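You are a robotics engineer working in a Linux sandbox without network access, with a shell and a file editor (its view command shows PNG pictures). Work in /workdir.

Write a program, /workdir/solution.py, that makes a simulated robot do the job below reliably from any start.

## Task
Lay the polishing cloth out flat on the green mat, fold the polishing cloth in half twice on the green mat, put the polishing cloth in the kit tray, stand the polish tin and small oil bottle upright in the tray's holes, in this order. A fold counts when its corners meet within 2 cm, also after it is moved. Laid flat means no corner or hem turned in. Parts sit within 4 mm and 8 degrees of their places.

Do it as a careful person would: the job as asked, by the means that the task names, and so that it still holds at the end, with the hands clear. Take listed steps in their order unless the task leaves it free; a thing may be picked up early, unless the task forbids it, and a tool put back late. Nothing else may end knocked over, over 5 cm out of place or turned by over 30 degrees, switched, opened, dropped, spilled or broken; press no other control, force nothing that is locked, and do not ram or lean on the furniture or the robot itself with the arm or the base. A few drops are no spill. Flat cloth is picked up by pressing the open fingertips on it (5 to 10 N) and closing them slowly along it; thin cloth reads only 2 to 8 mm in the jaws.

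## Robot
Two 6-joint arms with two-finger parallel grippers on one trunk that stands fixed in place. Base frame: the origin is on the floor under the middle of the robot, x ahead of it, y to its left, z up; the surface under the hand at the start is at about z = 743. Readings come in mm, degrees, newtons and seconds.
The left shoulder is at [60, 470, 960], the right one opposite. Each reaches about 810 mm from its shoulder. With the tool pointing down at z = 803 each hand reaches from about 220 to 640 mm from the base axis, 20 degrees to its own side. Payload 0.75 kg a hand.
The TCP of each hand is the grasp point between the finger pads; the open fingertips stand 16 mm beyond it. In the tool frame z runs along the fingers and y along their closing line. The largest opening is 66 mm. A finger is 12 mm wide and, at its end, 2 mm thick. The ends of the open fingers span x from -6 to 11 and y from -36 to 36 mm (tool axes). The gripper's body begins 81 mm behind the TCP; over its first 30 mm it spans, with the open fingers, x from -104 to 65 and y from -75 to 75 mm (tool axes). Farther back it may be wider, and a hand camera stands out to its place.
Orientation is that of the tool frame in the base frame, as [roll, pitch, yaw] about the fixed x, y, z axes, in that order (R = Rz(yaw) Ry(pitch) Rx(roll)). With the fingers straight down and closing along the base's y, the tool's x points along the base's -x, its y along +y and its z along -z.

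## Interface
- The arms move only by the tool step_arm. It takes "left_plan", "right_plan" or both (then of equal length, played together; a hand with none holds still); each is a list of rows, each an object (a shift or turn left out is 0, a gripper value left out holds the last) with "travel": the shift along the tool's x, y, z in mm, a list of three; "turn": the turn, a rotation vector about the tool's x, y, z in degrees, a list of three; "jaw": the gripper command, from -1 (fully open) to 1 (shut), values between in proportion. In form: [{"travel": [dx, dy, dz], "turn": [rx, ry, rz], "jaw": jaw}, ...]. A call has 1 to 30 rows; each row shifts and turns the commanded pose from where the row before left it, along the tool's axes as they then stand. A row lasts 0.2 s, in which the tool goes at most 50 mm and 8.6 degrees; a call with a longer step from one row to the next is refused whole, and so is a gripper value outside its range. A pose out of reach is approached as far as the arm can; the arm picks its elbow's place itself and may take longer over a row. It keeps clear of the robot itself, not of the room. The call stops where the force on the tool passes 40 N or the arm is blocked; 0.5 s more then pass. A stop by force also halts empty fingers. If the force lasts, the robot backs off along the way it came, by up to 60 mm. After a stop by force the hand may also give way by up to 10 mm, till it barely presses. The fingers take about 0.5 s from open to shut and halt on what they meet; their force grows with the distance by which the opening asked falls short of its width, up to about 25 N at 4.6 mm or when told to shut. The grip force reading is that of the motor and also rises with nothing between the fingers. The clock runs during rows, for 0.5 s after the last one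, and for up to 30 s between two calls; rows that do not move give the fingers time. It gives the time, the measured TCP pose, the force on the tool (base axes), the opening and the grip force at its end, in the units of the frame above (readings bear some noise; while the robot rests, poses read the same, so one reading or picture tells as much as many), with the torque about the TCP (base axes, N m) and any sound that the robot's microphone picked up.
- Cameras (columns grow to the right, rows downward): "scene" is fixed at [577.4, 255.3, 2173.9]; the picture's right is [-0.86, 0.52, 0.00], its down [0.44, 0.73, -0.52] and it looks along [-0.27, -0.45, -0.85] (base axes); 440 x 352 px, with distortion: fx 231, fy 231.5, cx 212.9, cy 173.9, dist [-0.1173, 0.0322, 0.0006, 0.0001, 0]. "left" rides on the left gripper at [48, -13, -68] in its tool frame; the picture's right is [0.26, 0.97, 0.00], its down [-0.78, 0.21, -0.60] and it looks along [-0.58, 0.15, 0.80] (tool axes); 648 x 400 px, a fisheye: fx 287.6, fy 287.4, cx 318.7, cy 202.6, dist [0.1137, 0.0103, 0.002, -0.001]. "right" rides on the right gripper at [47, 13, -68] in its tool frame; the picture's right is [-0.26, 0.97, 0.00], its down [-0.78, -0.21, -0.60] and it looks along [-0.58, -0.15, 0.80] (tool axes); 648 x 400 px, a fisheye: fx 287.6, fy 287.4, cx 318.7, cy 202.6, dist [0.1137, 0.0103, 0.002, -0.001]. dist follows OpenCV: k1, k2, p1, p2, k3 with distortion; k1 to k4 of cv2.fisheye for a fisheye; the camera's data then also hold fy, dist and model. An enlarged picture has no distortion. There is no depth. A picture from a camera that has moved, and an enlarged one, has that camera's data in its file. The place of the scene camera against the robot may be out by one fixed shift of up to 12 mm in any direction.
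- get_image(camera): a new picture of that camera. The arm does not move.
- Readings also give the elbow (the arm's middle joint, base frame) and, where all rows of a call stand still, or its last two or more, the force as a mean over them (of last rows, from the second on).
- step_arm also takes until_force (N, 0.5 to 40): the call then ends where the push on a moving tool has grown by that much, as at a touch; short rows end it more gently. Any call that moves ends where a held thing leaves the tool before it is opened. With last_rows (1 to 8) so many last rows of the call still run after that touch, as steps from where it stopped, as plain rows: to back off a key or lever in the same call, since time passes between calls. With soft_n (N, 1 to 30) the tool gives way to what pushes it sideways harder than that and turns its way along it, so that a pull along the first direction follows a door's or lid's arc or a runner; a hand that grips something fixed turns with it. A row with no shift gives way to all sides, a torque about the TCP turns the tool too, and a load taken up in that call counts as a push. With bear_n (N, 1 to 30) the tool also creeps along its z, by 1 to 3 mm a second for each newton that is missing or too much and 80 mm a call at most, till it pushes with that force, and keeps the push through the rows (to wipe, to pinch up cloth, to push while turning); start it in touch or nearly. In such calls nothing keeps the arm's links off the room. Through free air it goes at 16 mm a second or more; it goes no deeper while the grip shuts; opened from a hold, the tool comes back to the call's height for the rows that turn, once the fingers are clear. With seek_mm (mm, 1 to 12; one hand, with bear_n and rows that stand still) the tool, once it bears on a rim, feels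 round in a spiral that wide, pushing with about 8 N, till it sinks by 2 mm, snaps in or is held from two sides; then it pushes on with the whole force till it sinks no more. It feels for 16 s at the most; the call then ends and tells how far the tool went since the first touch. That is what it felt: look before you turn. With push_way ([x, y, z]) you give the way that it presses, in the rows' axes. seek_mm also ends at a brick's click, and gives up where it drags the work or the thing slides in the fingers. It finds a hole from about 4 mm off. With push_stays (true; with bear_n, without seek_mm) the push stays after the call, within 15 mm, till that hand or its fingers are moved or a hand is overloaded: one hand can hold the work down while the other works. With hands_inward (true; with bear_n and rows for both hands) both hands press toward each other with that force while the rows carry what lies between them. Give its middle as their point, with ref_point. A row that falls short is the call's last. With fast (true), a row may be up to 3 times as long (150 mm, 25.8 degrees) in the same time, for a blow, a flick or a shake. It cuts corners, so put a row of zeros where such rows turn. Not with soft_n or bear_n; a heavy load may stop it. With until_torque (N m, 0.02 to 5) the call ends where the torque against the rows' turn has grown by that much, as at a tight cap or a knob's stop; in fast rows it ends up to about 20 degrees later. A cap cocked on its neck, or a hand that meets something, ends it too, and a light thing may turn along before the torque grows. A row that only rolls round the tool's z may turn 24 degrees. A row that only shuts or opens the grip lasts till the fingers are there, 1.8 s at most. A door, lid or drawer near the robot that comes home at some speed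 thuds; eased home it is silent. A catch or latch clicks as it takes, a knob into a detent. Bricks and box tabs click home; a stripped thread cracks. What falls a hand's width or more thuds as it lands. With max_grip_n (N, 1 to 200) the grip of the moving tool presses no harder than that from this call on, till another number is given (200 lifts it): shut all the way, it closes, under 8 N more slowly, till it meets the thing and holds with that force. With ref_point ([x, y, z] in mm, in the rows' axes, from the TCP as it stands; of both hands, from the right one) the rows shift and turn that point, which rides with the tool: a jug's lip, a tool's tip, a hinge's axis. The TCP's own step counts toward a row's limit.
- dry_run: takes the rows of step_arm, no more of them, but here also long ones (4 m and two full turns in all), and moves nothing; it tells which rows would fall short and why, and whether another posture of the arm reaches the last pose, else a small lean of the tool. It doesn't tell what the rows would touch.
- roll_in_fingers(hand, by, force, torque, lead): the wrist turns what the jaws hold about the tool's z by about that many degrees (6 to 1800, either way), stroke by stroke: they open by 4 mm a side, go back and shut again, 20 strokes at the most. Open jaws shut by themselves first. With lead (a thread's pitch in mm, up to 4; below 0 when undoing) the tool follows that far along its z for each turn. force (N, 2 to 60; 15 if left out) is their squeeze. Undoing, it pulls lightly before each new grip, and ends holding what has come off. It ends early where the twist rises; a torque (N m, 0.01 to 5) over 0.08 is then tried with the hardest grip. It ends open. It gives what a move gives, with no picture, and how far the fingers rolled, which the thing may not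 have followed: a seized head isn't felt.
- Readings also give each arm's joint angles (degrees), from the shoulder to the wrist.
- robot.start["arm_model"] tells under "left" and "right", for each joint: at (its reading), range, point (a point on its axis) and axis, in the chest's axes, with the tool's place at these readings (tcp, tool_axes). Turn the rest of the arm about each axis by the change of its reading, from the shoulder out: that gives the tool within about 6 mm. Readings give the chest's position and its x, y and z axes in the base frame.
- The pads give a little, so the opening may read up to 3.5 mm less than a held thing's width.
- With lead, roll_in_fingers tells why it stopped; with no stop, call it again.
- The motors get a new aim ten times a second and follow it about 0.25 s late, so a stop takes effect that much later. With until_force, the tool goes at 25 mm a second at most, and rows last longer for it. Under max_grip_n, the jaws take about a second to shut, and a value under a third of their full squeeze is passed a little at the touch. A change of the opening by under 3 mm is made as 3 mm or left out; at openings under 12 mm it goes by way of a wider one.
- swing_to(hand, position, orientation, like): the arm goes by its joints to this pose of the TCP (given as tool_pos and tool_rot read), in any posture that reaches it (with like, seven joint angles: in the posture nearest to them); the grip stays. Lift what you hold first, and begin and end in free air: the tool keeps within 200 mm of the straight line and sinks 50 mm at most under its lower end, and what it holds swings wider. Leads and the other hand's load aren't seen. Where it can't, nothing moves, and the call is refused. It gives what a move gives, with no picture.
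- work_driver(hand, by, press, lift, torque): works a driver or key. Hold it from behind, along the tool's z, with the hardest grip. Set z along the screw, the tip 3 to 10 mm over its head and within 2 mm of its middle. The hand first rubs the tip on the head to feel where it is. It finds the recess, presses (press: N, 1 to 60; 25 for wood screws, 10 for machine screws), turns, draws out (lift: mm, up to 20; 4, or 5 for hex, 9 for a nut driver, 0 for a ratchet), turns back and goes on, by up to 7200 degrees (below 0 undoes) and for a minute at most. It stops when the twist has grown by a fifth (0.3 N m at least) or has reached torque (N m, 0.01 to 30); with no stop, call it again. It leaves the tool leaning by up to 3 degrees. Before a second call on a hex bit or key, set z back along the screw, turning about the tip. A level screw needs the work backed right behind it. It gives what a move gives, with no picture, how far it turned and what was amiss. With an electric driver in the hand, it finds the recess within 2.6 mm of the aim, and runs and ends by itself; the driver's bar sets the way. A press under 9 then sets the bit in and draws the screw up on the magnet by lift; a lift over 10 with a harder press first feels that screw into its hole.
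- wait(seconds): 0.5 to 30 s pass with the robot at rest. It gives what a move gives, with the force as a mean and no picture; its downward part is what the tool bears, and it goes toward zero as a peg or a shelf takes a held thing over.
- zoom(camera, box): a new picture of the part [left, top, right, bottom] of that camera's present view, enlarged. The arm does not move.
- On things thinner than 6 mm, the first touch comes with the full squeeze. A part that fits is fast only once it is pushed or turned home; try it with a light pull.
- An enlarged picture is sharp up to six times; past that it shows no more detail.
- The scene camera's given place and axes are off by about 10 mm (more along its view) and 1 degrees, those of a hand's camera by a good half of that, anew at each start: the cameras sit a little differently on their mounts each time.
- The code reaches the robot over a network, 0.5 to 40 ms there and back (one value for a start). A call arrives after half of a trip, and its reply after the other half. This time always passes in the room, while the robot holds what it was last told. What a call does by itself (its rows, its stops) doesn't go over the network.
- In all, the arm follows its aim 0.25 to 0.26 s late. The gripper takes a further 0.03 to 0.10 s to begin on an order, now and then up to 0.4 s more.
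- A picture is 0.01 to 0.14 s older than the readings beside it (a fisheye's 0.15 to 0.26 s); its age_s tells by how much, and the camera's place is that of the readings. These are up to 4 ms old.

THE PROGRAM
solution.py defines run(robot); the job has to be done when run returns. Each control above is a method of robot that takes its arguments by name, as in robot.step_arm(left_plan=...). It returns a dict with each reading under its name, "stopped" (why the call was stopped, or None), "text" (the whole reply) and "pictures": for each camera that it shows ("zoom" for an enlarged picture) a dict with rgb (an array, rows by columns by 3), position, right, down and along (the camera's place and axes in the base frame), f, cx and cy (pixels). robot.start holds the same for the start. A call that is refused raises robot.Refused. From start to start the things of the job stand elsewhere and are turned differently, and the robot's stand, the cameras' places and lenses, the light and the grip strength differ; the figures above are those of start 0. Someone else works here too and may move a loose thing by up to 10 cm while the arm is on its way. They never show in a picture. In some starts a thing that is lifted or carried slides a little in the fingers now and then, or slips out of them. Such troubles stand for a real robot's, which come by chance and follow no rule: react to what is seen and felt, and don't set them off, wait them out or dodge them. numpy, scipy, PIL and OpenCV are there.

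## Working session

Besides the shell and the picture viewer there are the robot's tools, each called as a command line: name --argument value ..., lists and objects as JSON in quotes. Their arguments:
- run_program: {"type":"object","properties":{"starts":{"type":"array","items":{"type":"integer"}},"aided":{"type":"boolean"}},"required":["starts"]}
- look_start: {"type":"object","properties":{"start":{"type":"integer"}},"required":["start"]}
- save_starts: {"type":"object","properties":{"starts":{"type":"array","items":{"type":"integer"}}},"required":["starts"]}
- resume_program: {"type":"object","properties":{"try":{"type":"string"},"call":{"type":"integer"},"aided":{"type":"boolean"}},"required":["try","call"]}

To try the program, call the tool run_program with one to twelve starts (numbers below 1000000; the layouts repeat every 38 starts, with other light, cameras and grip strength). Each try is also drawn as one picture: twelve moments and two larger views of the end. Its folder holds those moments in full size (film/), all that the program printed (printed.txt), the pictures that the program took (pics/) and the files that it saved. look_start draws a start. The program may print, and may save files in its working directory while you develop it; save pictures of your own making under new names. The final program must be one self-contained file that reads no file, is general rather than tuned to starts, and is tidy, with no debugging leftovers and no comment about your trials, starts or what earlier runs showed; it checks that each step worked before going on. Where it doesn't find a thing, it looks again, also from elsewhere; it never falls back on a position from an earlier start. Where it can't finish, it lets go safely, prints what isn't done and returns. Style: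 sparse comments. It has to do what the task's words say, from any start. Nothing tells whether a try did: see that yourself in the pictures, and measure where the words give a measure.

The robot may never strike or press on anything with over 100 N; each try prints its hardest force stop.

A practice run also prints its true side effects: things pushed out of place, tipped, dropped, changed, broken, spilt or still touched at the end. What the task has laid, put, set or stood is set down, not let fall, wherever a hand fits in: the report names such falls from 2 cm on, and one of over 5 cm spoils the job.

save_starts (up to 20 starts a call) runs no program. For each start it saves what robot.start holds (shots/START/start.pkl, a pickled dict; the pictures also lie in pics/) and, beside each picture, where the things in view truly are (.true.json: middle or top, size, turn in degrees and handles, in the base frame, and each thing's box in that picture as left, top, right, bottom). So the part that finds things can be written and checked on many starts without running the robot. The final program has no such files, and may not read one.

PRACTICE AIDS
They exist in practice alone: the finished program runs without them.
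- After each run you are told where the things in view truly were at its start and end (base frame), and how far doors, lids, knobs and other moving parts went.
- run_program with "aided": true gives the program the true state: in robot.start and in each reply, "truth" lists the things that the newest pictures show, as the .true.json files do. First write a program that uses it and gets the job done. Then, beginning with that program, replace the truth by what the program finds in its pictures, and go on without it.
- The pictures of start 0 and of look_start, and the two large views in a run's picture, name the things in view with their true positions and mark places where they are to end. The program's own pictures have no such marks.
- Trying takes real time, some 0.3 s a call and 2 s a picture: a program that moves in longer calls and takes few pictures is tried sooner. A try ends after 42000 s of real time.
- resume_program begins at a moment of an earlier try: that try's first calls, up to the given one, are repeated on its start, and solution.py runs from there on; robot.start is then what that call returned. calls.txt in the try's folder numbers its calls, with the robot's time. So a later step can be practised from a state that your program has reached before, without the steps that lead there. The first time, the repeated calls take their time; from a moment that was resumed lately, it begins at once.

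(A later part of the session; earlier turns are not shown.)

```bash
cd /workdir; cat src/e_clothsight.py
```

```text
# ---------------------------------------------------------------- seeing the cloth

def hem_share(over_red, over_blue, cloth):
    """From 0 to 1, how far colours lie toward the hem's from any blend of the cloth's and the mat's."""
    if not cloth.any():
        return np.zeros_like(over_red)
    colours = unit(np.exp(-np.stack([over_red, np.zeros_like(over_red), over_blue], -1)))
    normal = unit(np.cross(np.median(colours[cloth], 0), np.exp(-np.insert(MAT_CHROMA, 1, 0))))
    return np.clip((colours @ normal.astype(np.float32) - 0.035) / 0.06, 0, 1)


class ClothMap:
    """A view laid onto the mat's plane at 1 mm a pixel, with the cloth and its hem marked."""

    HALF = 360
    LEVEL = 2.0

    def __init__(self, view, centre=(0, 0)):
        self.view = view
        self.origin = np.round(centre[:2]) - self.HALF
        places = np.moveaxis(np.mgrid[:2 * self.HALF, :2 * self.HALF], 0, -1) + self.origin
        pixels = view.project(np.dstack([places, np.full(places.shape[:2], self.LEVEL)])).astype(np.float32)
        layers = np.dstack([view.over_red, view.over_blue, view.light]).astype(np.float32)
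        over_red, over_blue, self.light = cv2.split(cv2.remap(layers, pixels, None, cv2.INTER_LINEAR))
        warm = (over_blue - over_red > 0.72) & (over_red < 0.1) & (self.light > 2.9)
        yellow = warm & (over_blue > 0.85) & (over_red > -0.35)
        wood = grow(shrink((over_blue + 0.8 * over_red < 0.43) & (over_red < -0.05), 3), 3)
        labels, count = ndimage.label(warm & ~wood & grow(yellow, 9))
        votes = np.bincount(labels[yellow], minlength=count + 1)
        self.cloth = (votes > max(150, 0.02 * votes.max()))[labels]
        self.bare = ~self.cloth & (self.light > 2.9) & ((over_red > 0.3) | (self.light > 4.3))
        self.area = self.cloth.sum()
        self.hem = hem_share(over_red, over_blue, self.cloth) * grow(self.cloth, 1)

    def sample(self, layer, points):
        index = np.moveaxis(np.asarray(points) - self.origin, -1, 0)
        return ndimage.map_coordinates(np.asarray(layer, np.float32), index, order=1)

    def points(self):
        return np.argwhere(self.cloth) + self.origin

    def outline(self):
        """The outline at 1 mm steps, anticlockwise, with its inward normals."""
        contours, _ = cv2.findContours(self.cloth.astype(np.uint8), cv2.RETR_EXTERNAL, cv2.CHAIN_APPROX_NONE)
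        ring = max(contours, key=cv2.contourArea)[:, 0, ::-1].astype(np.float32)
        ring = ring if cv2.contourArea(ring, True) > 0 else ring[::-1]
        ring = ndimage.gaussian_filter1d(ring, 1.2, axis=0, mode="wrap")
        run = np.r_[0, np.cumsum(norm(np.diff(ring, axis=0)))]
        ring = np.stack([np.interp(np.arange(run[-1]), run, c) for c in ring.T], 1) + self.origin
        return ring, perp(unit(np.roll(ring, -4, 0) - np.roll(ring, 4, 0)))

    def edges(self):
        """The points of the outline that have bare ground beside them, with their inward normals."""
        if self.area < 500:
            return np.zeros((2, 0, 2))
        ring, normals = self.outline()
        free = self.sample(self.bare, ring - 5 * normals) > 0.5
        return ring[free], normals[free]

    def border(self, point, inward, reach):
        """How far inward of a point the edge runs that faces this way near it; or None."""
        ring, normals = self.edges()
        depths = (ring - point) @ inward
        near = (np.abs((ring - point) @ perp(inward)) < 14) & (np.abs(depths) < reach) & (normals @ inward > 0.75)
        return np.median(depths[near]) if near.sum() > 8 else None

    def corner(self, guess, ways, reach):
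        """The corner near a guess whose hems run along these two ways; or None."""
        for span in (reach + 20, 24):
            offsets = [self.border(guess + span * other, way, reach) for way, other in (ways, ways[::-1])]
            if None in offsets:
                return None
            guess = guess + np.dot(offsets, ways)
        return guess

    def tips(self, guess, ways):
        """Where layers end near a guess, in a corner that points out along two ways.

        Gives the top layer's corner, then the outermost points of all layers along either way."""
        labels, _ = ndimage.label(shrink(self.cloth & (self.hem < 0.5), 1))
        top = grow(labels == 1 + np.argmax(np.bincount(labels.ravel(), minlength=2)[1:]), 1)
        tips = []
        for mask, mix, hem in ((top, (1, 1), 5.5), (self.cloth, (3, 1), -1.5), (self.cloth, (1, 3), -1.5)):
            points, way = np.argwhere(mask) + self.origin, unit(mix @ ways)
            points = points[norm(points - guess) < 55]
            if not len(points):
                raise Failure("the cloth's corners were not seen")
            tips.append(points[points @ way > (points @ way).max() - 1.2].mean(0) + hem * way)
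        return np.array(tips)


class Spots:
    """Places along a map's outline, graded by how likely a pinch there takes one hem alone."""

    PITCH = 4

    def __init__(self, sheet, other):
        self.sheet = sheet
        self.openness = min(sheet.area, other.area) / CLOTH ** 2
        ring, inward = sheet.outline()
        depths = np.arange(1, 5)[:, None, None]

        def nearby(values, size=13):
            return ndimage.uniform_filter1d(values.astype(float), size, mode="wrap")

        def angle(near, far):
            ahead, behind = (np.roll(ring, far * s, 0) - np.roll(ring, near * s, 0) for s in (-1, 1))
            return (bearing(behind) - bearing(ahead)) % 360

        hem = sheet.sample(sheet.hem, ring + depths * inward).max(0)
        bare = sheet.sample(sheet.bare, ring - (2 * depths + 4) * inward).mean(0)
        creases = np.clip(np.hypot(*np.gradient(blur(sheet.light, 1.0))) / 0.06 - 0.5, 0, 1)
        flaws = sheet.sample(np.where(sheet.cloth, np.maximum(sheet.hem, creases), 1),
                             ring + np.arange(8, 24, 2)[:, None, None] * inward).mean(0)
        raised = cKDTree(other.outline()[0]).query(ring)[0]
        grade = nearby(hem) * nearby(bare) * np.exp(-3 * nearby(flaws) - ((angle(0, 12) - 178) / 50) ** 2)
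        grade *= (0.25 + 0.75 * np.exp(-(nearby(raised) / 5) ** 2)) * (1 - nearby(other.sample(other.bare, ring + 5 * inward)))
        corner = nearby(hem, 41) * np.exp(-((angle(4, 18) - 88) / 30) ** 2)
        notch = np.clip((angle(2, 14) - 200) / 70, 0, 0.85)
        self.points, self.inward, self.hem, self.grade, self.corner, self.notch = (
            a[::self.PITCH] for a in (ring, inward, nearby(hem, 5), grade, corner, notch))

    def hold(self, index, sense):
        """A spot and the way inward; or the corner just behind it, and also the way along the hem."""
        point, inward = self.points[index], self.inward[index]
        ways = np.array([inward, -sense * perp(inward)])
        behind = self.corner.take(index - sense * np.arange(13), mode="wrap")
        beside = self.grade.take(index - sense * (np.argmax(behind) - 7), mode="wrap")
        cornered = behind.max() > 0.4 and beside > 0.5 * self.grade[index]
        corner = self.sheet.corner(point - np.argmax(behind) * self.PITCH * ways[1], ways, 10) if cornered else None
        return (point, ways[:1]) if corner is None else (corner, ways)

    def runs(self):
        """Pairs of spots that may share a hem: their indices, their distance along it, and their worth."""
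        count = len(self.points)
        first = np.arange(count)[:, None]
        steps = np.arange(min(count // 2, 380 // self.PITCH))
        last = (first + steps) % count
        hem = np.cumsum(self.hem[last], 1) / (steps + 1)
        breaks = np.roll(np.maximum.accumulate(np.maximum(self.corner, self.notch)[last] * (steps > 2), 1), 2, 1)
        length = np.broadcast_to(steps * self.PITCH, last.shape)
        worth = np.interp(length, [90, 200, 245, 270, 310, 380], [0, 0.6, 0.8, 1, 1, 0.6])
        worth *= np.abs(hem) ** 1.5 * (1 - breaks) * np.sqrt(np.abs(self.grade[first] * self.grade[last]))
        worth *= np.minimum(norm(self.points[last] - self.points[first]) / (length + 1), 1) ** (14 * max(self.openness - 0.27, 0))
        return np.broadcast_to(first, last.shape).ravel(), last.ravel(), length.ravel(), worth.ravel()


class Patch:
    """The cloth as a four-sided patch, from maps that share their origin."""

    def __init__(self, sheets):
        whole = copy.copy(sheets[0])
        whole.cloth = np.any([sheet.cloth for sheet in sheets], 0)
        whole.cloth &= ~np.any([shrink(sheet.bare, 1) for sheet in sheets], 0)
        whole.hem = np.max([sheet.hem for sheet in sheets], 0)
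        ring, inward = whole.outline()
        box = cv2.boxPoints(cv2.minAreaRect(ring.astype(np.float32)))
        self.corners = box[np.argsort(bearing(box - box.mean(0)))].astype(float)
        for _ in range(2):
            nearest = np.argmin(self.depths(ring), 1)
            if np.bincount(nearest, minlength=4).min() > 20:
                lines = np.array([cv2.fitLine(ring[nearest == side].astype(np.float32), cv2.DIST_L1, 0, 0.01, 0.01)[:, 0]
                                  for side in range(4)], float)
                lines = np.c_[perp(lines[:, :2]), -(perp(lines[:, :2]) * lines[:, 2:]).sum(1)]
                meets = np.cross(np.roll(lines, 1, 0), lines)
                if np.abs(meets[:, 2]).min() > 0.7:
                    self.corners = meets[:, :2] / meets[:, 2:]
        self.sheets = sheets
        self.ring = ring
        self.centre = self.corners.mean(0)
        self.middles = (np.roll(self.corners, -1, 0) + self.corners) / 2
        self.middles += np.diag(self.depths(ring[cKDTree(ring).query(self.middles)[1]]))[:, None] * self.inward
        self.sides = norm(np.roll(self.corners, -1, 0) - self.corners)
        self.skew = np.subtract(*norm(self.corners[:2] - self.corners[2:]))
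        self.area = whole.cloth.sum()
        tips = np.array([self.depths(ring[near])[:, [k, k - 1]] for k, near in enumerate(cKDTree(ring).query(self.corners, 56)[1])])
        self.blunt = (tips.sum(2).min(1) - tips.min(1).sum(1)) / np.sqrt(2)
        self.ragged = np.abs(self.depths(ring).min(1)).max()
        hem = whole.sample(whole.hem, ring + np.arange(0, 6)[:, None, None] * inward).max(0) > 0.4
        self.hemmed = np.bincount(nearest, hem, 4) / (np.bincount(nearest, minlength=4) + 1e-9)
        marks = np.any([shrink(sheet.cloth, 4) & (sheet.hem > 0.7) for sheet in sheets], 0)
        strays = np.sort(self.depths(np.argwhere(whole.cloth & marks) + whole.origin).min(1))
        self.stray = strays[-15] if len(strays) > 15 else 0.0

    @property
    def inward(self):
        return perp(unit(np.roll(self.corners, -1, 0) - self.corners))

    def hem_ends(self, way):
        """For each hand, its corner of the side that faces this way, and the ways inward and along the side."""
        side = np.argmin(self.inward @ way)
        corners = dict(zip(HANDS, sorted(self.corners[[side, side - 3]], key=lambda corner: -corner[1])))
        return corners, {hand: np.array([self.inward[side], unit(corners[OTHER[hand]] - corners[hand])]) for hand in HANDS}

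    def depths(self, points):
        """How far inside each of the sides the points lie."""
        return ((points[:, None] - self.corners) * self.inward).sum(-1)

    @property
    def unevenness(self):
        """Below 1 if the cloth lies open with no corner or hem turned in."""
        return max((CLOTH - self.sides.min()) / 14, self.blunt.max() / 6.5, self.ragged / 14,
                   (1 - self.hemmed.min()) / 0.4, self.stray / 13)

    def open_corner(self, way, side):
        """Where the four corners of the twice folded cloth lie, and the ways out: from the last crease, and aside."""
        onward = self.inward[np.argmax(self.inward @ way)]
        ways = np.array([onward, -side * perp(onward)])
        return self.corners[np.argmax(self.corners @ ways.sum(0))], ways


def tips_in_space(sheets, corner, ways):
    """The tips of ClothMap.tips with their heights, from two maps."""
    tips = np.array([sheet.tips(corner, ways) for sheet in sheets])
    eyes = np.array([sheet.view.pose[:3, 3] for sheet in sheets])[:, None]
    slopes = (eyes[..., :2] - tips) / eyes[..., 2:]
    apart, spread = tips[0] - tips[1], slopes[1] - slopes[0]
    heights = np.clip((apart * spread).sum(1) / norm(spread) ** 2, 0, 40)[:, None]
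    return np.c_[(tips + heights * slopes).mean(0), heights + ClothMap.LEVEL]
```

```bash
cd /workdir; cat src/d_rig.py
```

```text
# ---------------------------------------------------------------- moving and looking

class Rig:
    """Both arms and their cameras."""

    # the upper front edge of the robot's plate, and the upper front left corner of its trunk
    PLATE_EDGE = np.array([186.0, 0.0, 838.0])
    TRUNK_CORNER = np.array([108.0, 100.0, 1500.0])
    LEANS = np.moveaxis(np.mgrid[-90:91:6.0, -90:91:6.0], 0, -1)

    def __init__(self, robot):
        self.robot = robot
        self.arms = {hand: Arm(hand, robot.start) for hand in HANDS}
        self.lenses = {hand: Lens(robot.start["pictures"][hand]) for hand in HANDS}
        self.calibration = Calibration(self.arms)
        self.casts = {}
        self.things = {}
        self.at_rest = True

    @property
    def front(self):
        """The spot before the robot where both hands work best."""
        return (self.arms["left"].root + self.arms["right"].root) / 2 + [370, 0]

    def nearer(self, point):
        return min(HANDS, key=lambda hand: norm(self.arms[hand].root - point[:2]))

    @contextlib.contextmanager
    def touching(self, name):
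        """Lets the hands come close to this thing for a while."""
        thing = self.things.pop(name)
        try:
            yield
        finally:
            self.things[name] = thing

    def send(self, joints, gaps=None, **options):
        """Plays rows of joint commands; tells why the robot stopped short of their end, if it did."""
        paths = {hand: np.vstack([self.arms[hand].command, rows]) for hand, rows in joints.items()}
        parts = np.ceil(leg_lengths({hand: self.arms[hand].tool(path) for hand, path in paths.items()}, 48, 8.2))
        marks = np.concatenate([[0], *(row + np.arange(1, count + 1) / count for row, count in enumerate(parts))])
        plans = {}
        for hand, path in paths.items():
            tools = self.arms[hand].tool(np.transpose([np.interp(marks, np.arange(len(path)), q) for q in path.T]))
            plans[hand] = [{"travel": step[:3, 3].round(6).tolist(), "turn": vec_rot(step[:3, :3]).round(6).tolist()}
                           for step in np.linalg.inv(tools[:-1]) @ tools[1:]]
            if gaps and hand in gaps:
                openings = np.atleast_1d(gaps[hand])
                for row, gap in zip(plans[hand], np.interp(marks[1:] - 1, np.arange(len(openings)), openings)):
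                    row["jaw"] = float(1 - 2 * gap / FULL_GAP)
            self.arms[hand].command = path[-1]
        for first in range(0, len(marks) - 1, 30):
            reply = self.read(self.robot.step_arm(
                **{hand + "_plan": plan[first:first + 30] for hand, plan in plans.items()}, **options))
            if reply["stopped"] or "out of reach" in reply["text"]:
                self.anchor(joints)
                return reply["stopped"] or "out of reach"
        return ""

    def read(self, reply, at_rest=False):
        self.at_rest = at_rest
        for arm in self.arms.values():
            arm.read(reply)
        return reply

    def pause(self, seconds):
        self.read(self.robot.wait(seconds=seconds), at_rest=True)

    def anchor(self, hands):
        """Holds the hands where they are, by a command that does not build on the ones before."""
        for hand in hands:
            arm = self.arms[hand]
            arm.goal, arm.lead = arm.joints.copy(), np.zeros(6)
            arm.command = arm.aim(arm.goal, 0)
            tool = arm.tool(arm.command)
            angles = Rotation.from_matrix(tool[:3, :3]).as_euler("xyz", degrees=True)
            try:
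                self.read(self.robot.swing_to(hand=hand, position=tool[:3, 3].tolist(),
                                              orientation=angles.tolist(), like=arm.posture))
            except self.robot.Refused:
                arm.command = arm.joints.copy()

    def follow(self, joints, gaps=None, press=0.0):
        """Follows joint paths; gaps and press may change from row to row."""
        return self.send({hand: [self.arms[hand].aim(*row) for row in zip(path, np.broadcast_to(press, len(path)))]
                          for hand, path in joints.items()}, gaps)

    def jaws(self, hands, gaps, press=0.0):
        """Takes the jaws through these gaps, with the hands standing still."""
        return self.follow({hand: [self.arms[hand].goal] * len(gaps) for hand in hands}, dict.fromkeys(hands, gaps), press)

    def room(self, hand, joints):
        """Clearance of an arm from the bench, the robot's own plate and the things about."""
        arm = self.arms[hand]
        balls = arm.balls(joints)
        plate = apply(arm.base, self.PLATE_EDGE)
        gaps = [balls[..., 2:, 2] - arm.RADII[2:], norm(np.maximum((balls - plate)[..., ::2], 0)) - arm.RADII]
        trunk = (arm.base[:2, 3], self.TRUNK_CORNER[:2], self.TRUNK_CORNER[2] + arm.base[2, 3])
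        for centre, half, top in (trunk, *self.things.values()):
            outside = np.concatenate([np.abs(balls[..., :2] - centre) - half, balls[..., 2:] - top], -1)
            gaps.append(norm(np.maximum(outside, 0)) - arm.RADII)
        return np.concatenate(gaps, -1).min(-1)

    def apart(self, joints):
        """Clearance between the arms; one that is not named stands still."""
        left, right = (arm.balls(joints.get(hand, arm.goal)) for hand, arm in self.arms.items())
        gaps = norm(left[..., :, None, :] - right[..., None, :, :]) - Arm.RADII - Arm.RADII[:, None]
        return gaps.min((-1, -2))

    def feasible(self, poses, slack=0.0):
        """Which of the hands' poses are within reach and clear of everything."""
        joints = {hand: self.arms[hand].solve(T) for hand, T in poses.items()}
        ok = self.apart(joints) > 10 - 5 * slack
        for hand, T in poses.items():
            ok = ok & (self.arms[hand].margin(T) > -slack) & (self.room(hand, joints[hand]) > 6 - 3 * slack)
        return ok

    def clear_above(self, hand, poses):
        """Which poses the hand can go straight down to, with the other one at rest."""
        away = {OTHER[hand]: self.arms[OTHER[hand]].home}
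        return np.all([self.feasible({hand: shifted(poses, z * UP), **away}) for z in (-2, 65)], 0)

    def move(self, ways, speed=150.0, gaps=None, rest=0, ease=False, close=False):
        """Moves the hands together along straight lines through their lists of poses.

        A close move is a short one that is meant to come near things."""
        ways = {hand: [self.arms[hand].target, *np.reshape(way, (-1, 4, 4))] for hand, way in ways.items()}
        times = np.r_[0, np.cumsum(leg_lengths(ways, 0.2 * speed, 6))]
        count = int(np.ceil(times[-1])) + 3 * ease
        pace = np.minimum(np.minimum(np.arange(count), np.arange(count)[::-1]) + 1, 4 if ease else 1)
        ticks = np.r_[np.cumsum(pace) / pace.sum(), np.ones(rest)] * times[-1]
        poses = {hand: along(way, np.interp(ticks, times, np.arange(len(times)))) for hand, way in ways.items()}
        if not close and not self.feasible({hand: T[min(2, count - 1):] for hand, T in poses.items()}, slack=3).all():
            raise Failure("a move was out of reach or in the way of something")
        return self.follow({hand: self.arms[hand].solve(T) for hand, T in poses.items()}, gaps)

    def settle(self, hand, pose, tolerance):
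        """Comes down to a pose aslant, so that the joints' friction repeats, till the hand is there."""
        arm = self.arms[hand]
        for _ in range(4):
            self.move({hand: [shifted(pose, at(6 * heading(arm.outward(pose[:3, 3]) + 90), 14)), pose]}, 45, close=True)
            self.trim([hand])
            if norm((arm.pose - pose)[:2, 3]) < tolerance:
                return

    def seek(self, hand):
        """Lets the robot feel for a hole with what the hand holds."""
        self.send({hand: [self.arms[hand].command] * 3}, bear_n=6, seek_mm=5)
        self.anchor([hand])

    def strains(self, hand, ideal, partner=None):
        """Costs of a grid of leans from an ideal pose, and the grid's two axes.

        With the other hand's fingertips at partner, leaning about the line to it is cheap."""
        arm, point = self.arms[hand], ideal[:3, 3]
        line = heading(arm.outward(point)) if partner is None else (partner - point)[:2]
        axes = unit([at(line, 0), at(perp(line), 0)])
        poses = frame(point, rot_vec(self.LEANS.reshape(-1, 2) @ axes) @ ideal[:3, :3])
        joints = arm.solve(poses)
        if partner is None:
            spare = self.apart({hand: joints}) - 20
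        else:
            spare = norm(line) / 2 - 7 - ((arm.balls(joints) - point) @ axes[0] + arm.RADII)[:, :len(arm.BALLS)].max(1)
        short = np.maximum([4 - arm.margin(poses, roll=False), 6 - self.room(hand, joints) / 2, -spare / 2], 0).sum(0)
        costs = norm(self.LEANS / [70, 70 if partner is None else 40]) ** 2
        return costs + 0.3 * short.reshape(costs.shape) ** 2, axes

    def leaning(self, hand, ideals, partners):
        """Poses near the ideal ones that lean smoothly, and no more than reach and room need."""
        costs, axes = zip(*(self.strains(hand, T, partner) for T, partner in zip(ideals, partners)))
        size = len(self.LEANS)
        totals = [(norm(self.LEANS) / 16) ** 2 + costs[0]]
        steps = -(norm(self.LEANS[size // 2 - 2:size // 2 + 3, size // 2 - 2:size // 2 + 3]) / 16) ** 2
        for cost in costs[1:]:
            totals.append(ndimage.grey_erosion(totals[-1], structure=steps, mode="nearest") + cost)
        leans = []
        for total in totals[::-1]:
            step = (norm(self.LEANS - leans[-1]) / 16) ** 2 if leans else 0
            leans.append(self.LEANS.reshape(-1, 2)[np.argmin(total + step)])
        leans = ndimage.gaussian_filter1d(leans[::-1], 0.7, axis=0, mode="nearest")
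        poses = frame(ideals[:, :3, 3], rot_vec(np.einsum("ni,nij->nj", leans, axes)) @ ideals[:, :3, :3])
        return self.arms[hand].within_limits(poses)

    def steer(self, ways):
        """Close-set poses along lists of ideal poses, leant to stay within reach."""
        ways = {hand: [self.arms[hand].target, *np.reshape(way, (-1, 4, 4))] for hand, way in ways.items()}
        counts = np.ceil(leg_lengths(ways, 22, 8))
        marks = np.concatenate([leg + np.arange(1, count + 1) / count for leg, count in enumerate(counts)])
        ideals = {hand: along(way, marks) for hand, way in ways.items()}
        return {hand: self.leaning(hand, T, ideals[OTHER[hand]][:, :3, 3] if len(ways) == 2 else [None] * len(T))
                for hand, T in ideals.items()}

    def route(self, stages):
        """Joint paths through these stages, or None if they come too near something."""
        here = {hand: arm.goal for hand, arm in self.arms.items()}
        legs = []
        for stage in stages:
            count = 1
            for hand, end in stage.items():
                tools = self.arms[hand].chain(np.linspace(here[hand], end, 21))
                steps = np.linalg.inv(tools[:-1]) @ tools[1:]
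                count = max(count, norm(steps[:, :3, 3]).max() / 1.9, norm(vec_rot(steps[:, :3, :3])).max() / 0.31)
            ticks = np.cumsum(np.r_[0, np.ones(int(count + 0.4)), 0.5, 0.15])[:, None]
            legs.append({hand: q + (stage.get(hand, q) - q) * ticks / ticks[-1] for hand, q in here.items()})
            here.update(stage)
        moving = {hand for stage in stages for hand in stage}
        joints = {hand: np.vstack([legs[0][hand][:1], *(leg[hand][1:] for leg in legs)]) for hand in moving}
        checks = [(self.apart(joints), 25)]
        for hand, path in joints.items():
            checks += [(self.room(hand, path), 25), (self.arms[hand].place(path)[:, 2, 3], 100)]
        if any(gaps.min() < min(wanted, gaps[0] - 5, max(gaps[-1] - 5, 0)) for gaps, wanted in checks):
            return None
        return {hand: path[1:] for hand, path in joints.items()}

    def swing(self, poses, gaps=None, spare=1):
        """Moves the hands through free air by their joints, by a detour if need be."""
        ends = {hand: self.arms[hand].solve(pose) for hand, pose in poses.items()}
        homes = {hand: self.arms[hand].solve(self.arms[hand].home) for hand in poses}
        singly = [{hand: end} for hand, end in ends.items()]
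        plans = [[ends], singly, singly[::-1]]
        for share in (0.15, 0.3, 0.6, 1.0):
            plans.append([{hand: share * homes[hand] + (1 - share) * (self.arms[hand].goal + end) / 2
                           for hand, end in ends.items()}, ends])
        for order in itertools.permutations(poses):
            backs = [{hand: np.r_[self.arms[hand].goal[0], homes[hand][1:5], self.arms[hand].goal[5]]} for hand in order]
            fronts = {hand: np.r_[end[0], homes[hand][1:5], end[5]] for hand, end in ends.items()}
            plans.append([*backs, fronts, *singly])
        for detours in np.random.default_rng(0).normal([0, -15, 10, 0, 0, 0], [12, 10, 20, 10, 10, 30], (80, 2, 6)):
            plans.append([{hand: np.clip(end + detour, self.arms[hand].low, self.arms[hand].high)
                           for (hand, end), detour in zip(ends.items(), detours)}, ends])
        for stages in plans:
            joints = self.route(stages)
            if joints:
                if not self.follow(joints, gaps):
                    return self.trim(joints, 0.5)
                if spare:
                    return self.swing(poses, gaps, spare - 1)
                raise Failure("an arm was stopped on its way")
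        raise Failure("no clear way for the arms")

    def withdraw(self, hands=HANDS):
        """Raises the hands and takes them to their places of rest."""
        low = {hand: self.arms[hand] for hand in hands if self.arms[hand].target[2, 3] < 60}
        if low:
            self.move(self.steer({hand: shifted(arm.target, UP * (70 - arm.target[2, 3])) for hand, arm in low.items()}), close=True)
        away = {hand: self.arms[hand].home for hand in hands if not np.allclose(self.arms[hand].target, self.arms[hand].home, atol=1)}
        if away:
            self.swing(away)

    def trim(self, hands, share=1.0):
        """After a move in free air, makes up for what the hands fell short by."""
        for hand in hands:
            arm = self.arms[hand]
            arm.bias = np.clip(arm.bias + share * (arm.goal - arm.joints), -1.5, 1.5)

    def look(self, hand, learn=True):
        """A picture from a hand; where the mat is in it, the calibration learns from it."""
        arm = self.arms[hand]
        if not self.at_rest:
            self.pause(0.5)
        picture = self.robot.get_image(camera=hand)["pictures"][hand]
        view = View(picture, arm.pose @ arm.eye, self.casts.get(hand))
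        known = len(self.calibration.shots[hand])
        found = learn and fit_grid(view, *((15, 5) if known < 4 else (4, 1)))
        if not found:
            return view
        pose, covariance = found
        self.casts[hand] = view.cast
        shifts = fit_cells(view, pose, 300 if known < 1 else 60)
        strays = norm(shifts + pose[:2, 3] - view.pose[:2, 3])
        if len(shifts) == 1 and known < 4 or len(shifts) and known >= 3 and strays.min() < 7:
            view.pose = shifted(pose, at(shifts[np.argmin(strays)], 0))
            self.calibration.add(hand, view.pose, covariance)
            self.calibration.fit()
        return view

    def zoom(self, hand, view, points):
        """An enlarged picture of the part of a view, just taken, that holds these points."""
        pixels = view.project(points)
        low, high = np.maximum(pixels.min(0), 0), np.minimum(pixels.max(0), view.lens.size)
        if (high - low).min() < 10:
            return view
        picture = self.robot.zoom(camera=hand, box=[int(x) for x in (*low, *high)])["pictures"]["zoom"]
        return View(picture, view.pose, view.cast)

    def viewpoint(self, hand, point, distance, yaw, slant, row=85):
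        """Hand pose that shows the point in this picture row, looking along yaw at this slant."""
        arm, lens = self.arms[hand], self.lenses[hand]
        ray = arm.eye[:3, :3] @ lens.rays([lens.centre[0], row])
        right = unit(arm.eye[:3, 0] - ray * (ray @ arm.eye[:3, 0]))
        sight = hand_pose(point, yaw, slant)[..., :3, :3]
        R = sight @ np.array([np.cross(right, ray), right, ray])
        return frame(point - distance * sight[..., 2] - R @ arm.eye[:3, 3], R)

    def hidden(self, hand, poses, points, joints):
        """For each pose, the share of the points that its camera misses, with the other arm at joints."""
        arm, other, lens = self.arms[hand], self.arms[OTHER[hand]], self.lenses[hand]
        points = np.vstack([points, 0.4 * (points + np.roll(points, 1, 0)) + 0.2 * points.mean(0)])
        eyes = (poses @ arm.eye)[:, None, :3, 3]
        sights = unit(points - eyes)
        rays = sights @ poses[:, :3, :3]
        outside = (np.abs(lens.pixels(rays @ arm.eye[:3, :3]) - lens.size / 2) > lens.size / 2 - 6).any(-1)
        jaws = arm.eye[:3, 3] + rays * ((np.sign(rays[..., 1:2]) * 32 - arm.eye[1, 3]) / rays[..., 1:2])
        fingers = (jaws[..., 2] < 3) & (np.abs(jaws[..., 0]) < 12 - 0.25 * jaws[..., 2])
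        plate = apply(arm.base, self.PLATE_EDGE) - eyes
        ledge = sights[..., 0] * plate[..., 2] / sights[..., 2] < plate[..., 0]
        limbs = (norm(np.cross(other.balls(joints) - eyes[:, :, None], sights[:, :, None])) < other.RADII).any(-1)
        return (outside | fingers | ledge | limbs).mean(1)

    def lookout(self, hand, points, slant=0.0, partner=None):
        """A near pose from which the hand sees the points at about this slant, with the other hand at partner."""
        arm, other = self.arms[hand], self.arms[OTHER[hand]]
        centre = (points.min(0) + points.max(0)) / 2
        turns, slants, distances = (a.ravel() for a in np.mgrid[-45:46:15, 16:65:6, 220:561:40])
        poses = np.vstack([self.viewpoint(hand, centre, distances[:, None], arm.outward(centre) + turns, slants, row)
                           for row in (90, 115, 140)])
        cost = np.tile(np.abs(slants - slant) + 0.3 * np.abs(turns) + distances / 10, 3)
        partner = other.target if partner is None else partner
        joints = {hand: arm.solve(poses), other.hand: other.solve(partner)}
        ok = (arm.margin(poses) > 1) & (self.room(hand, joints[hand]) > 25) & (self.apart(joints) > 35)
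        if not ok.any():
            return None
        return poses[ok][np.argmin(cost[ok] + 250 * self.hidden(hand, poses[ok], points, joints[other.hand]))]

    def inspect(self, hand, points, slant=0.0):
        """Takes a hand to where it sees the points; returns an enlarged view of them, or None."""
        pose = self.lookout(hand, points, slant)
        if pose is None:
            return None
        self.swing({hand: pose}, {hand: FULL_GAP})
        return self.zoom(hand, self.look(hand), np.vstack([ring_of(p, 20, z) for p in points for z in (0, 60)]))

    def calibrate(self):
        """Looks at the mat from a spread of postures."""
        # x and y of the point looked at, distance, turn from the arm's direction, slant
        stations = [(0, 60, 450, 0, 22), (-40, 120, 380, 50, 15), (40, 130, 380, -45, 20),
                    (-120, 170, 260, 85, 15), (60, 180, 260, 0, 35), (-130, 170, 240, -70, 15),
                    (-140, 170, 230, 0, -12), (-60, 100, 420, 20, 10), (0, 150, 330, -20, 30),
                    (-100, 150, 300, 40, 25), (-80, 140, 300, -50, 5)]
        for x, y, distance, turn, slant in stations:
            poses = {}
            for hand, arm in self.arms.items():
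                point = np.array([x, SIDE[hand] * y, 0.0])
                options = self.viewpoint(hand, point, distance, arm.outward(point) + SIDE[hand] * turn,
                                         slant + np.arange(0, 30, 5))
                options = options[(arm.margin(options) > 0) & (self.room(hand, arm.solve(options)) > 15)]
                if len(options) and len(self.calibration.shots[hand]) < 7:
                    poses[hand] = options[0]
            if len(poses) == 2 and not self.feasible(poses):
                hand = min(HANDS, key=lambda h: -len(self.calibration.shots[h]))
                poses[hand] = self.arms[hand].home
            if poses and self.feasible(poses):
                self.swing(poses, dict.fromkeys(poses, FULL_GAP))
                for hand in poses:
                    self.look(hand)
        if min(len(shots) for shots in self.calibration.shots.values()) < 4:
            raise Failure("the green mat was not found")
```

```bash
cd /workdir/dev; python3 t106.py 114,116,117 2>&1 | cut -c1-190 | head -80
```

```text
Traceback (most recent call last):
  File "/workdir/dev/t106.py", line 25, in <module>
    run=f.split('/')[-2]; m=1 if rig_of(run).front[1]>0 else -1
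                                 ~~~~~~^^^^^
  File "/workdir/dev/off.py", line 27, in rig_of
    f=sorted(glob.glob('/workdir/runs/%s/ck_*.pkl'%run),key=lambda f:int(f.split('_')[-1][:-4]))[k]
      ~~~~~~~~~~~~~~~~~~~~~~~~~~~~~~~~~~~~~~~~~~~~~~~~~~~~~~~~~~~~~~~~~~~~~~~~~~~~~~~~~~~~~~~~~~^^^
IndexError: list index out of range
```

```bash
cd /workdir/dev; sed -i "s|    run=f.split('/')\[-2\]; m=1|    if not glob.glob(f[:-7]+'ck_*'): continue\n    run=f.split('/')[-2]; m=1|" t106.py; python3 t106.py 109,114,116,117 2>&1 | cut -c1-190 | grep ' M' | head -90
```

```text
A 109_0     460 m+1 k  8 g2.2 2.2 h  0  -8 |x  0  -4 y  2   8 z  7  15 S 17 |g5.5 5.5 -17   6   5   6 : -8   3   2   3 :  1   1   3  14 M 29
A 109_10    179 m+1 k-13 g1.9 1.9 h -2   1 |x -3   3 y -3  -2 z  9   2 S 10 |g5.1 4.6  -9  -6  22  -6 :  3   1  -9   6 :  1   3   1  13 M 34
A 109_10    599 m+1 k  1 g1.9 1.9 h  0   1 |x  2   1 y -2   0 z  1   8 S  8 |g5.0 5.2  -6   2   4   0 :  0  -6   1   6 :  1   1   1   4 M 13
A 109_2     186 m-1 k  3 g2.2 2.2 h  3  -2 |x  2   2 y  3   3 z  8   1 S  9 |g5.0 5.0 -15   2   8   5 :  4  -7   0   4 :  1   5   7   8 M 24
A 109_2     657 m-1 k  7 g2.2 2.2 h  2  -4 |x  3  -3 y  0   5 z  3  11 S 12 |g3.5 5.5 -22 -18  48  -8 : 76 -74 -71  69 :  2   5   1  14 M163
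A 109_20    132 m-1 k  4 g2.0 2.0 h  1  -2 |x  2  -1 y  0   4 z  3   9 S 10 |g5.5 5.5 -15  -7  16   6 :  9   4  -7  -6 :  1   7   1  10 M 35
A 109_21    387 m+1 k -1 g2.2 2.2 h  1   2 |x  3   0 y -3  -5 z  1   1 S  5 |g5.0 5.3  -9  -2   6   5 :  5  -2  -2  -1 :  1   1   2   5 M 16
A 109_25    744 m-1 k -9 g2.2 1.9 h -4   2 |x  0   6 y -1   2 z  1  -1 S  6 |g5.2 4.4 -17   5   8   4 : -7  -6   3  10 :  1   1   4   2 M 27
A 109_6     295 m-1 k -6 g2.3 2.0 h 10  -1 |x 10   1 y -9  -8 z  7   1 S 15 |g5.6 4.3 -26   7   9  10 : 10   0  -8  -2 :  1   1   5   5 M 39
A 109_7     353 m+1 k  3 g2.3 1.9 h  7  -1 |x  3  -1 y  4   2 z  6   3 S  8 |g4.6 5.3  -8   2   2   3 :  0   0  -3   3 :  1   2   5  13 M 16
A 109_7     697 m+1 k -2 g1.9 1.9 h -7  -3 |x -3   0 y -1  -3 z  2   4 S  5 |g3.8 4.6 -38 -31  26  42 :  0   1  -1   0 :  1   1   1   1 M 80
APIHK 117_42    572 m+1 k  0 g2.3 2.3 h  2  -4 |x  2   2 y  1   2 z  4   7 S  8 |g6.9 7.1 -28 -28  27  28 : 87  93 -89 -91 :  8   1   1   5 M192
APIHK 117_63    682 m-1 k -3 g2.2 2.1 h -1   4 |x  2   1 y -2  -2 z  4   7 S  7 |g6.2 7.0   3   9  -6  -6 : 24  24 -12 -36 :  5   1   8   1 M 62
APIHK 117_66    567 m+1 k  4 g2.0 2.0 h  0  -3 |x  2   2 y -1   0 z  9   1 S  9 |g6.8 6.4 -28 -16  22  22 : 17  12 -19 -10 :  1   1   1  11 M 61
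APIhK 117_42    175 m+1 k  2 g2.3 2.3 h  2   1 |x  0   2 y  5   1 z  2   1 S  5 |g4.6 5.1 -11  12  -3   2 :  4 -10   2   4 :  2   1   8  10 M 27 | -9  13  -5   1 T 25
APIhK 117_64    807 m-1 k -4 g2.1 2.1 h -4  -2 |x  3   4 y -2  -2 z  0   0 S  4 |g5.2 5.2  14 -10   0  -4 :-41  23  13   5 :  1   1   2   6 M 69
APIhK 117_66   1043 m+1 k-10 g2.4 2.0 h -8   2 |x -6   3 y -7  -4 z 12   2 S 15 |g5.6 5.2  -4   3   9  -8 :  0  -6   5   1 :  1   1   9  23 M 26 |  2  -1   3  -5 T 23
APIhk 117_66    289 m+1 k-10 g2.0 2.0 h -4  -1 |x  0   1 y -6  -1 z 10   1 S 12 |g5.6 5.6  -7  -4  13  -2 :  3   2  -6   0 :  1   3   2  16 M 21 | -3  -1  11  -7 T 22
APIhk 117_66    816 m+1 k  6 g2.0 2.0 h  1  -1 |x -2   2 y  2   3 z  5   1 S  6 |g6.4 5.6  -5  -8   5   8 : 18  16 -24 -10 :  6   1   1  21 M 44
APiHk 117_45    370 m+1 k  4 g1.9 1.9 h  1   1 |x -2   1 y  2   3 z 12   6 S 12 |g5.9 5.9  -9  19  -4  -5 :  5 -17   6   6 :  1   2   2  16 M 36
APiHk 117_63    209 m-1 k 11 g1.5 2.2 h 14  -1 |x 12   2 y  0  -1 z  0   5 S 12 |g6.4 6.4 -16  -4   8  12 :  7  -1  -9   3 :  1   1   2   1 M 29 | 67 -46 -18  -2 T113
APihk 117_42    905 m+1 k -9 g2.3 2.3 h -4   6 |x  1   2 y -2  -4 z  1   2 S  5 |g5.3 5.1  -8   9   2  -2 :  6 -13   2   4 :  1  11   4   3 M 28 | -6  14   8 -18 T 37
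APihk 117_52    394 m+1 k -9 g2.1 2.1 h -1  -1 |x  3  -2 y -9  -7 z  7   7 S 12 |g5.6 5.9 -11  14   3  -6 :-63 -39  54  47 :  1   1   1   6 M118
APihk 117_64    498 m-1 k -1 g2.1 2.1 h -4  -1 |x  5   1 y -4  -2 z  0   4 S  6 |g5.7 5.7 -10   6   6  -2 :  7  -4  -7   4 :  4   1   3   6 M 21 | -7   6   7  -7 T 24
APihk 117_64   1031 m-1 k  6 g2.1 2.1 h -3  -1 |x -2   2 y  2   5 z  1   0 S  5 |g5.9 5.5 -10  -5  16  -1 :  4   4 -11   2 :  1   1   8   4 M 31
Agn 114_11    850 m-1 k-13 g1.9 1.9 h -5   5 |x  2   2 y -3  -6 z  0   4 S  7 |g5.3 5.6 -10  10  -1   1 : -1   4  -4   2 :  8   2   4  10 M 22 | -5  13  -4  -3 T 21
Agn 114_14    742 m+1 k-11 g2.1 2.1 h -4   0 |x -5   2 y -7  -1 z 13   1 S 16 |g4.8 4.8  -7  -5  19  -7 :  5   3  -8   0 :  3   4   1  18 M 33
Agn 114_32    471 m+1 k -4 g2.0 2.0 h -3  -1 |x  2   3 y -2  -1 z  0   2 S  4 |g4.4 4.8  -5  -2   6   0 :  2  -2  -2   2 :  1   1   2   3 M 11 | -3  -2   2   2 T  7
Agn 114_36    375 m-1 k -4 g2.2 2.2 h  1   1 |x  1   1 y -8   2 z 15   6 S 17 |g5.3 5.7  -4   3   6  -5 :  2   1  -5   2 :  1   2   3   8 M 14 |  2   2   4  -8 T 16
Agn 114_5     347 m+1 k -1 g2.0 2.1 h -3  -5 |x  2   2 y -1   1 z  1   1 S  2 |g5.0 5.5  -7   0   6   2 :  6   4  -7  -3 :  1   1  15  14 M 23 | -2   2   4  -6 T 19
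Agn 114_8     953 m-1 k -3 g1.9 1.9 h -1   4 |x  5   1 y -3  -3 z  0   7 S  8 |g3.8 5.1 -27   6  10  11 : 11   1  -9  -2 :  6   5   3   9 M 42
Ago 114_11    163 m-1 k  0 g1.9 1.9 h  0   0 |x  0  -1 y -3  -2 z  7   5 S  8 |g5.0 5.3 -16   4   7   5 :  4   0  -2  -2 :  1   3   8  16 M 27
Ago 114_13    389 m+1 k -2 g2.0 2.0 h-12   1 |x-10   3 y  4   5 z  9   1 S 14 |g4.8 5.4 -13  17  -3  -2 :  9 -14   4   1 :  1   1   1  12 M 38
Ago 114_36   1165 m-1 k -1 g2.2 2.2 h  1   4 |x  3   1 y -5  -2 z  0   7 S  7 |g4.2 5.1  -6   8  -1   0 : -2  -5   4   3 :  9  10  13  19 M 15 | -2   8   0  -6 T 20
Ago 114_5     743 m+1 k  2 g2.1 2.0 h -2   0 |x  1   5 y  2   4 z  4   0 S  6 |g5.5 5.6 -13  16  -3  -1 :  1 -22   9  12 :  6   1   1   5 M 38
Ago 114_8     324 m-1 k  4 g1.9 1.9 h  1   2 |x  2   7 y -3   3 z 11   1 S 12 |g5.4 5.1 -18  -8  22   4 : 10   5 -14  -1 :  2   8   1   3 M 46
ApIHK 117_39    410 m-1 k  6 g2.0 2.1 h  0  10 |x  0  10 y  7   8 z  3   1 S 13 |g8.5 6.8 -81  79  85 -83 : 30 -28 -18  16 :  1  -2  -2   4 M172
ApIHK 117_52    220 m+1 k-13 g2.1 1.8 h -4  10 |x  0  15 y -3   0 z  8   2 S 15 |g6.6 5.9 -12   4   3   6 : 28 -19   5 -15 :  3   2   1  12 M 49
ApIHK 117_56    589 m+1 k-18 g2.2 2.0 h 10   1 |x 10   2 y-10 -10 z -4   1 S 15 |g6.8 6.8 -25 -23  25  22 : 18   7 -19  -5 :  2   1   4   1 M 62
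ApIHk 117_45    569 m+1 k -8 g2.2 1.9 h 10   1 |x 12   5 y -9  -8 z -2   7 S 15 |g6.7 8.1  10 -61  49   1 :-28 119 -144  53 : 39   3   1  25 M284
ApIHk 117_45   1210 m+1 k  8 g1.9 1.9 h  1  -3 |x  1   1 y -1   6 z 11  10 S 12 |g5.9 6.3 -12   4   4   3 : -1  -2   0   3 :  1   1   2  16 M 22 | -9   0   2   7 T 21
ApIHk 117_63    975 m-1 k  5 g2.1 2.2 h  0  13 |x  1   9 y  6  10 z  2   0 S 13 |g6.0 6.4 -27   9  23  -6 :-43 -17   6  54 :  1   1   2   1 M 99
ApIhK 117_56    231 m+1 k -9 g2.0 2.0 h -3   2 |x  1   7 y -5  -4 z  0   1 S  8 |g5.8 5.6  -4   4   8  -8 :  5  -5  -5   5 :  3   1   3   4 M 18 | -2   6  10 -15 T 27
ApIhk 117_39    206 m-1 k  7 g2.0 2.0 h  0  -2 |x  3  -2 y  1   4 z  1   2 S  5 |g5.5 6.0   2 -17 -15  30 :117 -11 -47 -58 :  1   1   1  30 M179
ApiHK 117_70    126 m+1 k  1 g2.2 2.2 h  3  -2 |x  2   1 y  1   1 z  2   1 S  3 |g6.5 6.8 -15 -11  13  13 : -1 -12   5   7 :  1   2   2   5 M 31
ApiHk 117_70    335 m+1 k -7 g2.2 2.2 h  3  -2 |x  4   0 y -8  -2 z 11   2 S 14 |g7.2 6.6  -4   4   7  -6 :  1 -11   1  10 :  1   2   5  17 M 28 | -2   6   5 -10 T 30
ApihK 117_64    263 m-1 k -3 g2.1 2.1 h -3   4 |x  0   5 y  0   0 z  2   5 S  7 |g4.8 6.1 -10  -4  14   0 :  5   4 -13   4 :  2   4   2   8 M 30 | -5   1  14  -9 T 35
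Apihk 117_45    775 m+1 k -6 g2.2 1.9 h  1  -1 |x  2   2 y -5   0 z  6   7 S  8 |g5.2 5.9  -9  -2  12  -1 :  6  -1  -5   0 :  1   2   7  16 M 24 | -7   0  16 -10 T 28
Asn 114_13    173 m+1 k  1 g2.0 2.0 h  3   0 |x  2   0 y  0   1 z  2   3 S  3 |g2.7 3.4  -9   5   9  -5 : -4  -6  -1  11 :  1   1   2   3 M 19 | -1   6   6 -10 T 23
Asn 114_18    391 m+1 k-16 g2.1 2.1 h  0  -3 |x  1  -1 y-10  -7 z  9   0 S 13 |g2.1 2.3  -6 -13  29 -10 : 26 -54 -25  52 :  1   1   2   4 M106
Asn 114_19    258 m-1 k -2 g2.0 2.0 h -1   2 |x -1   2 y -4   5 z  8  15 S 16 |g3.5 2.9 -22   7  11   4 :  9  -2  -5  -2 :  1   1   1  17 M 35
Asn 114_32    717 m+1 k 13 g2.0 2.0 h  3 -10 |x  5  -1 y  5   8 z  5  19 S 21 |g2.8 2.4 -42  11  39  -7 : 36 -42 -63  69 :  1   1   1   1 M140
Asn 114_36    592 m-1 k -2 g2.2 2.2 h -8   3 |x  1   0 y  0   0 z  3   1 S  3 |g7.7 3.3 -28 -21  50  -2 : 72 -65 -66  59 :  1   8   2   1 M158
Asn 114_8     133 m-1 k  1 g1.9 2.2 h -1   7 |x  2  10 y  6   8 z  7   4 S 13 |g2.2 2.6 -17 -17  42  -7 :106 -61 -123  78 :  1   1   4   2 M236
Aso 114_11    584 m-1 k -6 g1.9 1.6 h  8   3 |x 10   3 y-11 -11 z  5  -2 S 16 |g7.8 2.8 -50  33  30 -13 : 54 -52 -61  59 :  1   4  14   1 M141
Aso 114_13    696 m+1 k  1 g2.0 2.0 h  5  -2 |x  2   2 y -1   3 z  5   0 S  5 |g7.1 2.7 -30  12   8  10 :-17  -4   9  12 :  1   3   1   6 M 50
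Aso 114_19    930 m-1 k -6 g2.0 2.0 h -6  -4 |x -1  -1 y -6  -4 z  7   1 S  9 |g6.4 2.6 -29 -32  58   3 : 51 -34 -61  45 : 17   1   1   1 M143
Aso 114_32    209 m+1 k  4 g2.0 2.0 h  2  -3 |x  0  -1 y  2   2 z  9   1 S  9 |g2.8 3.2 -26   8   8  10 :  5 -13   3   5 :  1   1   1  11 M 39
Aso 114_36    174 m-1 k  9 g2.2 2.2 h -2  -5 |x -2  -1 y  2   7 z  5   2 S  7 |g2.6 3.1 -26 -17  59 -15 : 73 -48 -95  70 :  1   2   1   1 M188
Aso 114_5     194 m+1 k -3 g2.0 2.0 h -3   0 |x  3   1 y -3  -4 z  0   1 S  4 |g2.5 2.5 -20  -2  45 -24 : 62 -54 -65  57 :  2   1   1   3 M143
B 109_1     726 m-1 k -1 g1.9 2.2 h -4  -1 |x  2   7 y -4  -1 z  0   0 S  7 |g5.4 5.9 -11   7  18 -13 :-19 -16  -3  38 :  1   1   1   7 M 58
B 109_20    511 m-1 k -6 g2.0 2.3 h  0  -1 |x -1   1 y -6  -1 z  2   7 S  7 |g5.5 5.5 -18  -1  19  -1 :  9   7 -16  -1 : 13  17   3  13 M 46
B 109_21    178 m+1 k -5 g2.3 2.2 h -3   0 |x  1   2 y -3  -4 z  2   2 S  5 |g5.4 5.4 -12  11  -2   3 :  1  -7   3   2 :  1   1   3   6 M 24
B 109_21    578 m+1 k -5 g2.0 2.0 h  3  -1 |x  4  -1 y -8  -1 z  0   2 S  9 |g5.5 4.7  -8   6   2   0 :  2   0   0  -1 :  2   2   4   6 M 14
B 109_25    273 m-1 k -5 g2.2 2.2 h -1   3 |x  1   5 y -1  -3 z  8   5 S  8 |g5.5 5.2  -7  -1   9  -1 :  4  -2  -5   2 :  1   5   5  14 M 19
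B 109_28    190 m+1 k -0 g2.4 1.6 h  2  -5 |x  2  -3 y -1   3 z  3  13 S 13 |g5.2 5.2  -5   4   3  -3 :  2  -2   1  -2 :  1   5   6  18 M 18
B 109_6     618 m-1 k  5 g2.0 2.0 h  0  -5 |x  0   2 y  9   9 z  1   5 S 10 |g4.0 5.0 -16   8   8   2 :  8   4 -10  -1 :  2   4   6  11 M 30
B 109_7     137 m+1 k -2 g2.3 1.9 h  2  -3 |x  1  -2 y -1   2 z  1   2 S  3 |g5.3 4.9 -15   7  10  -2 :  4 -10   0   6 :  1   1   1   5 M 26
```

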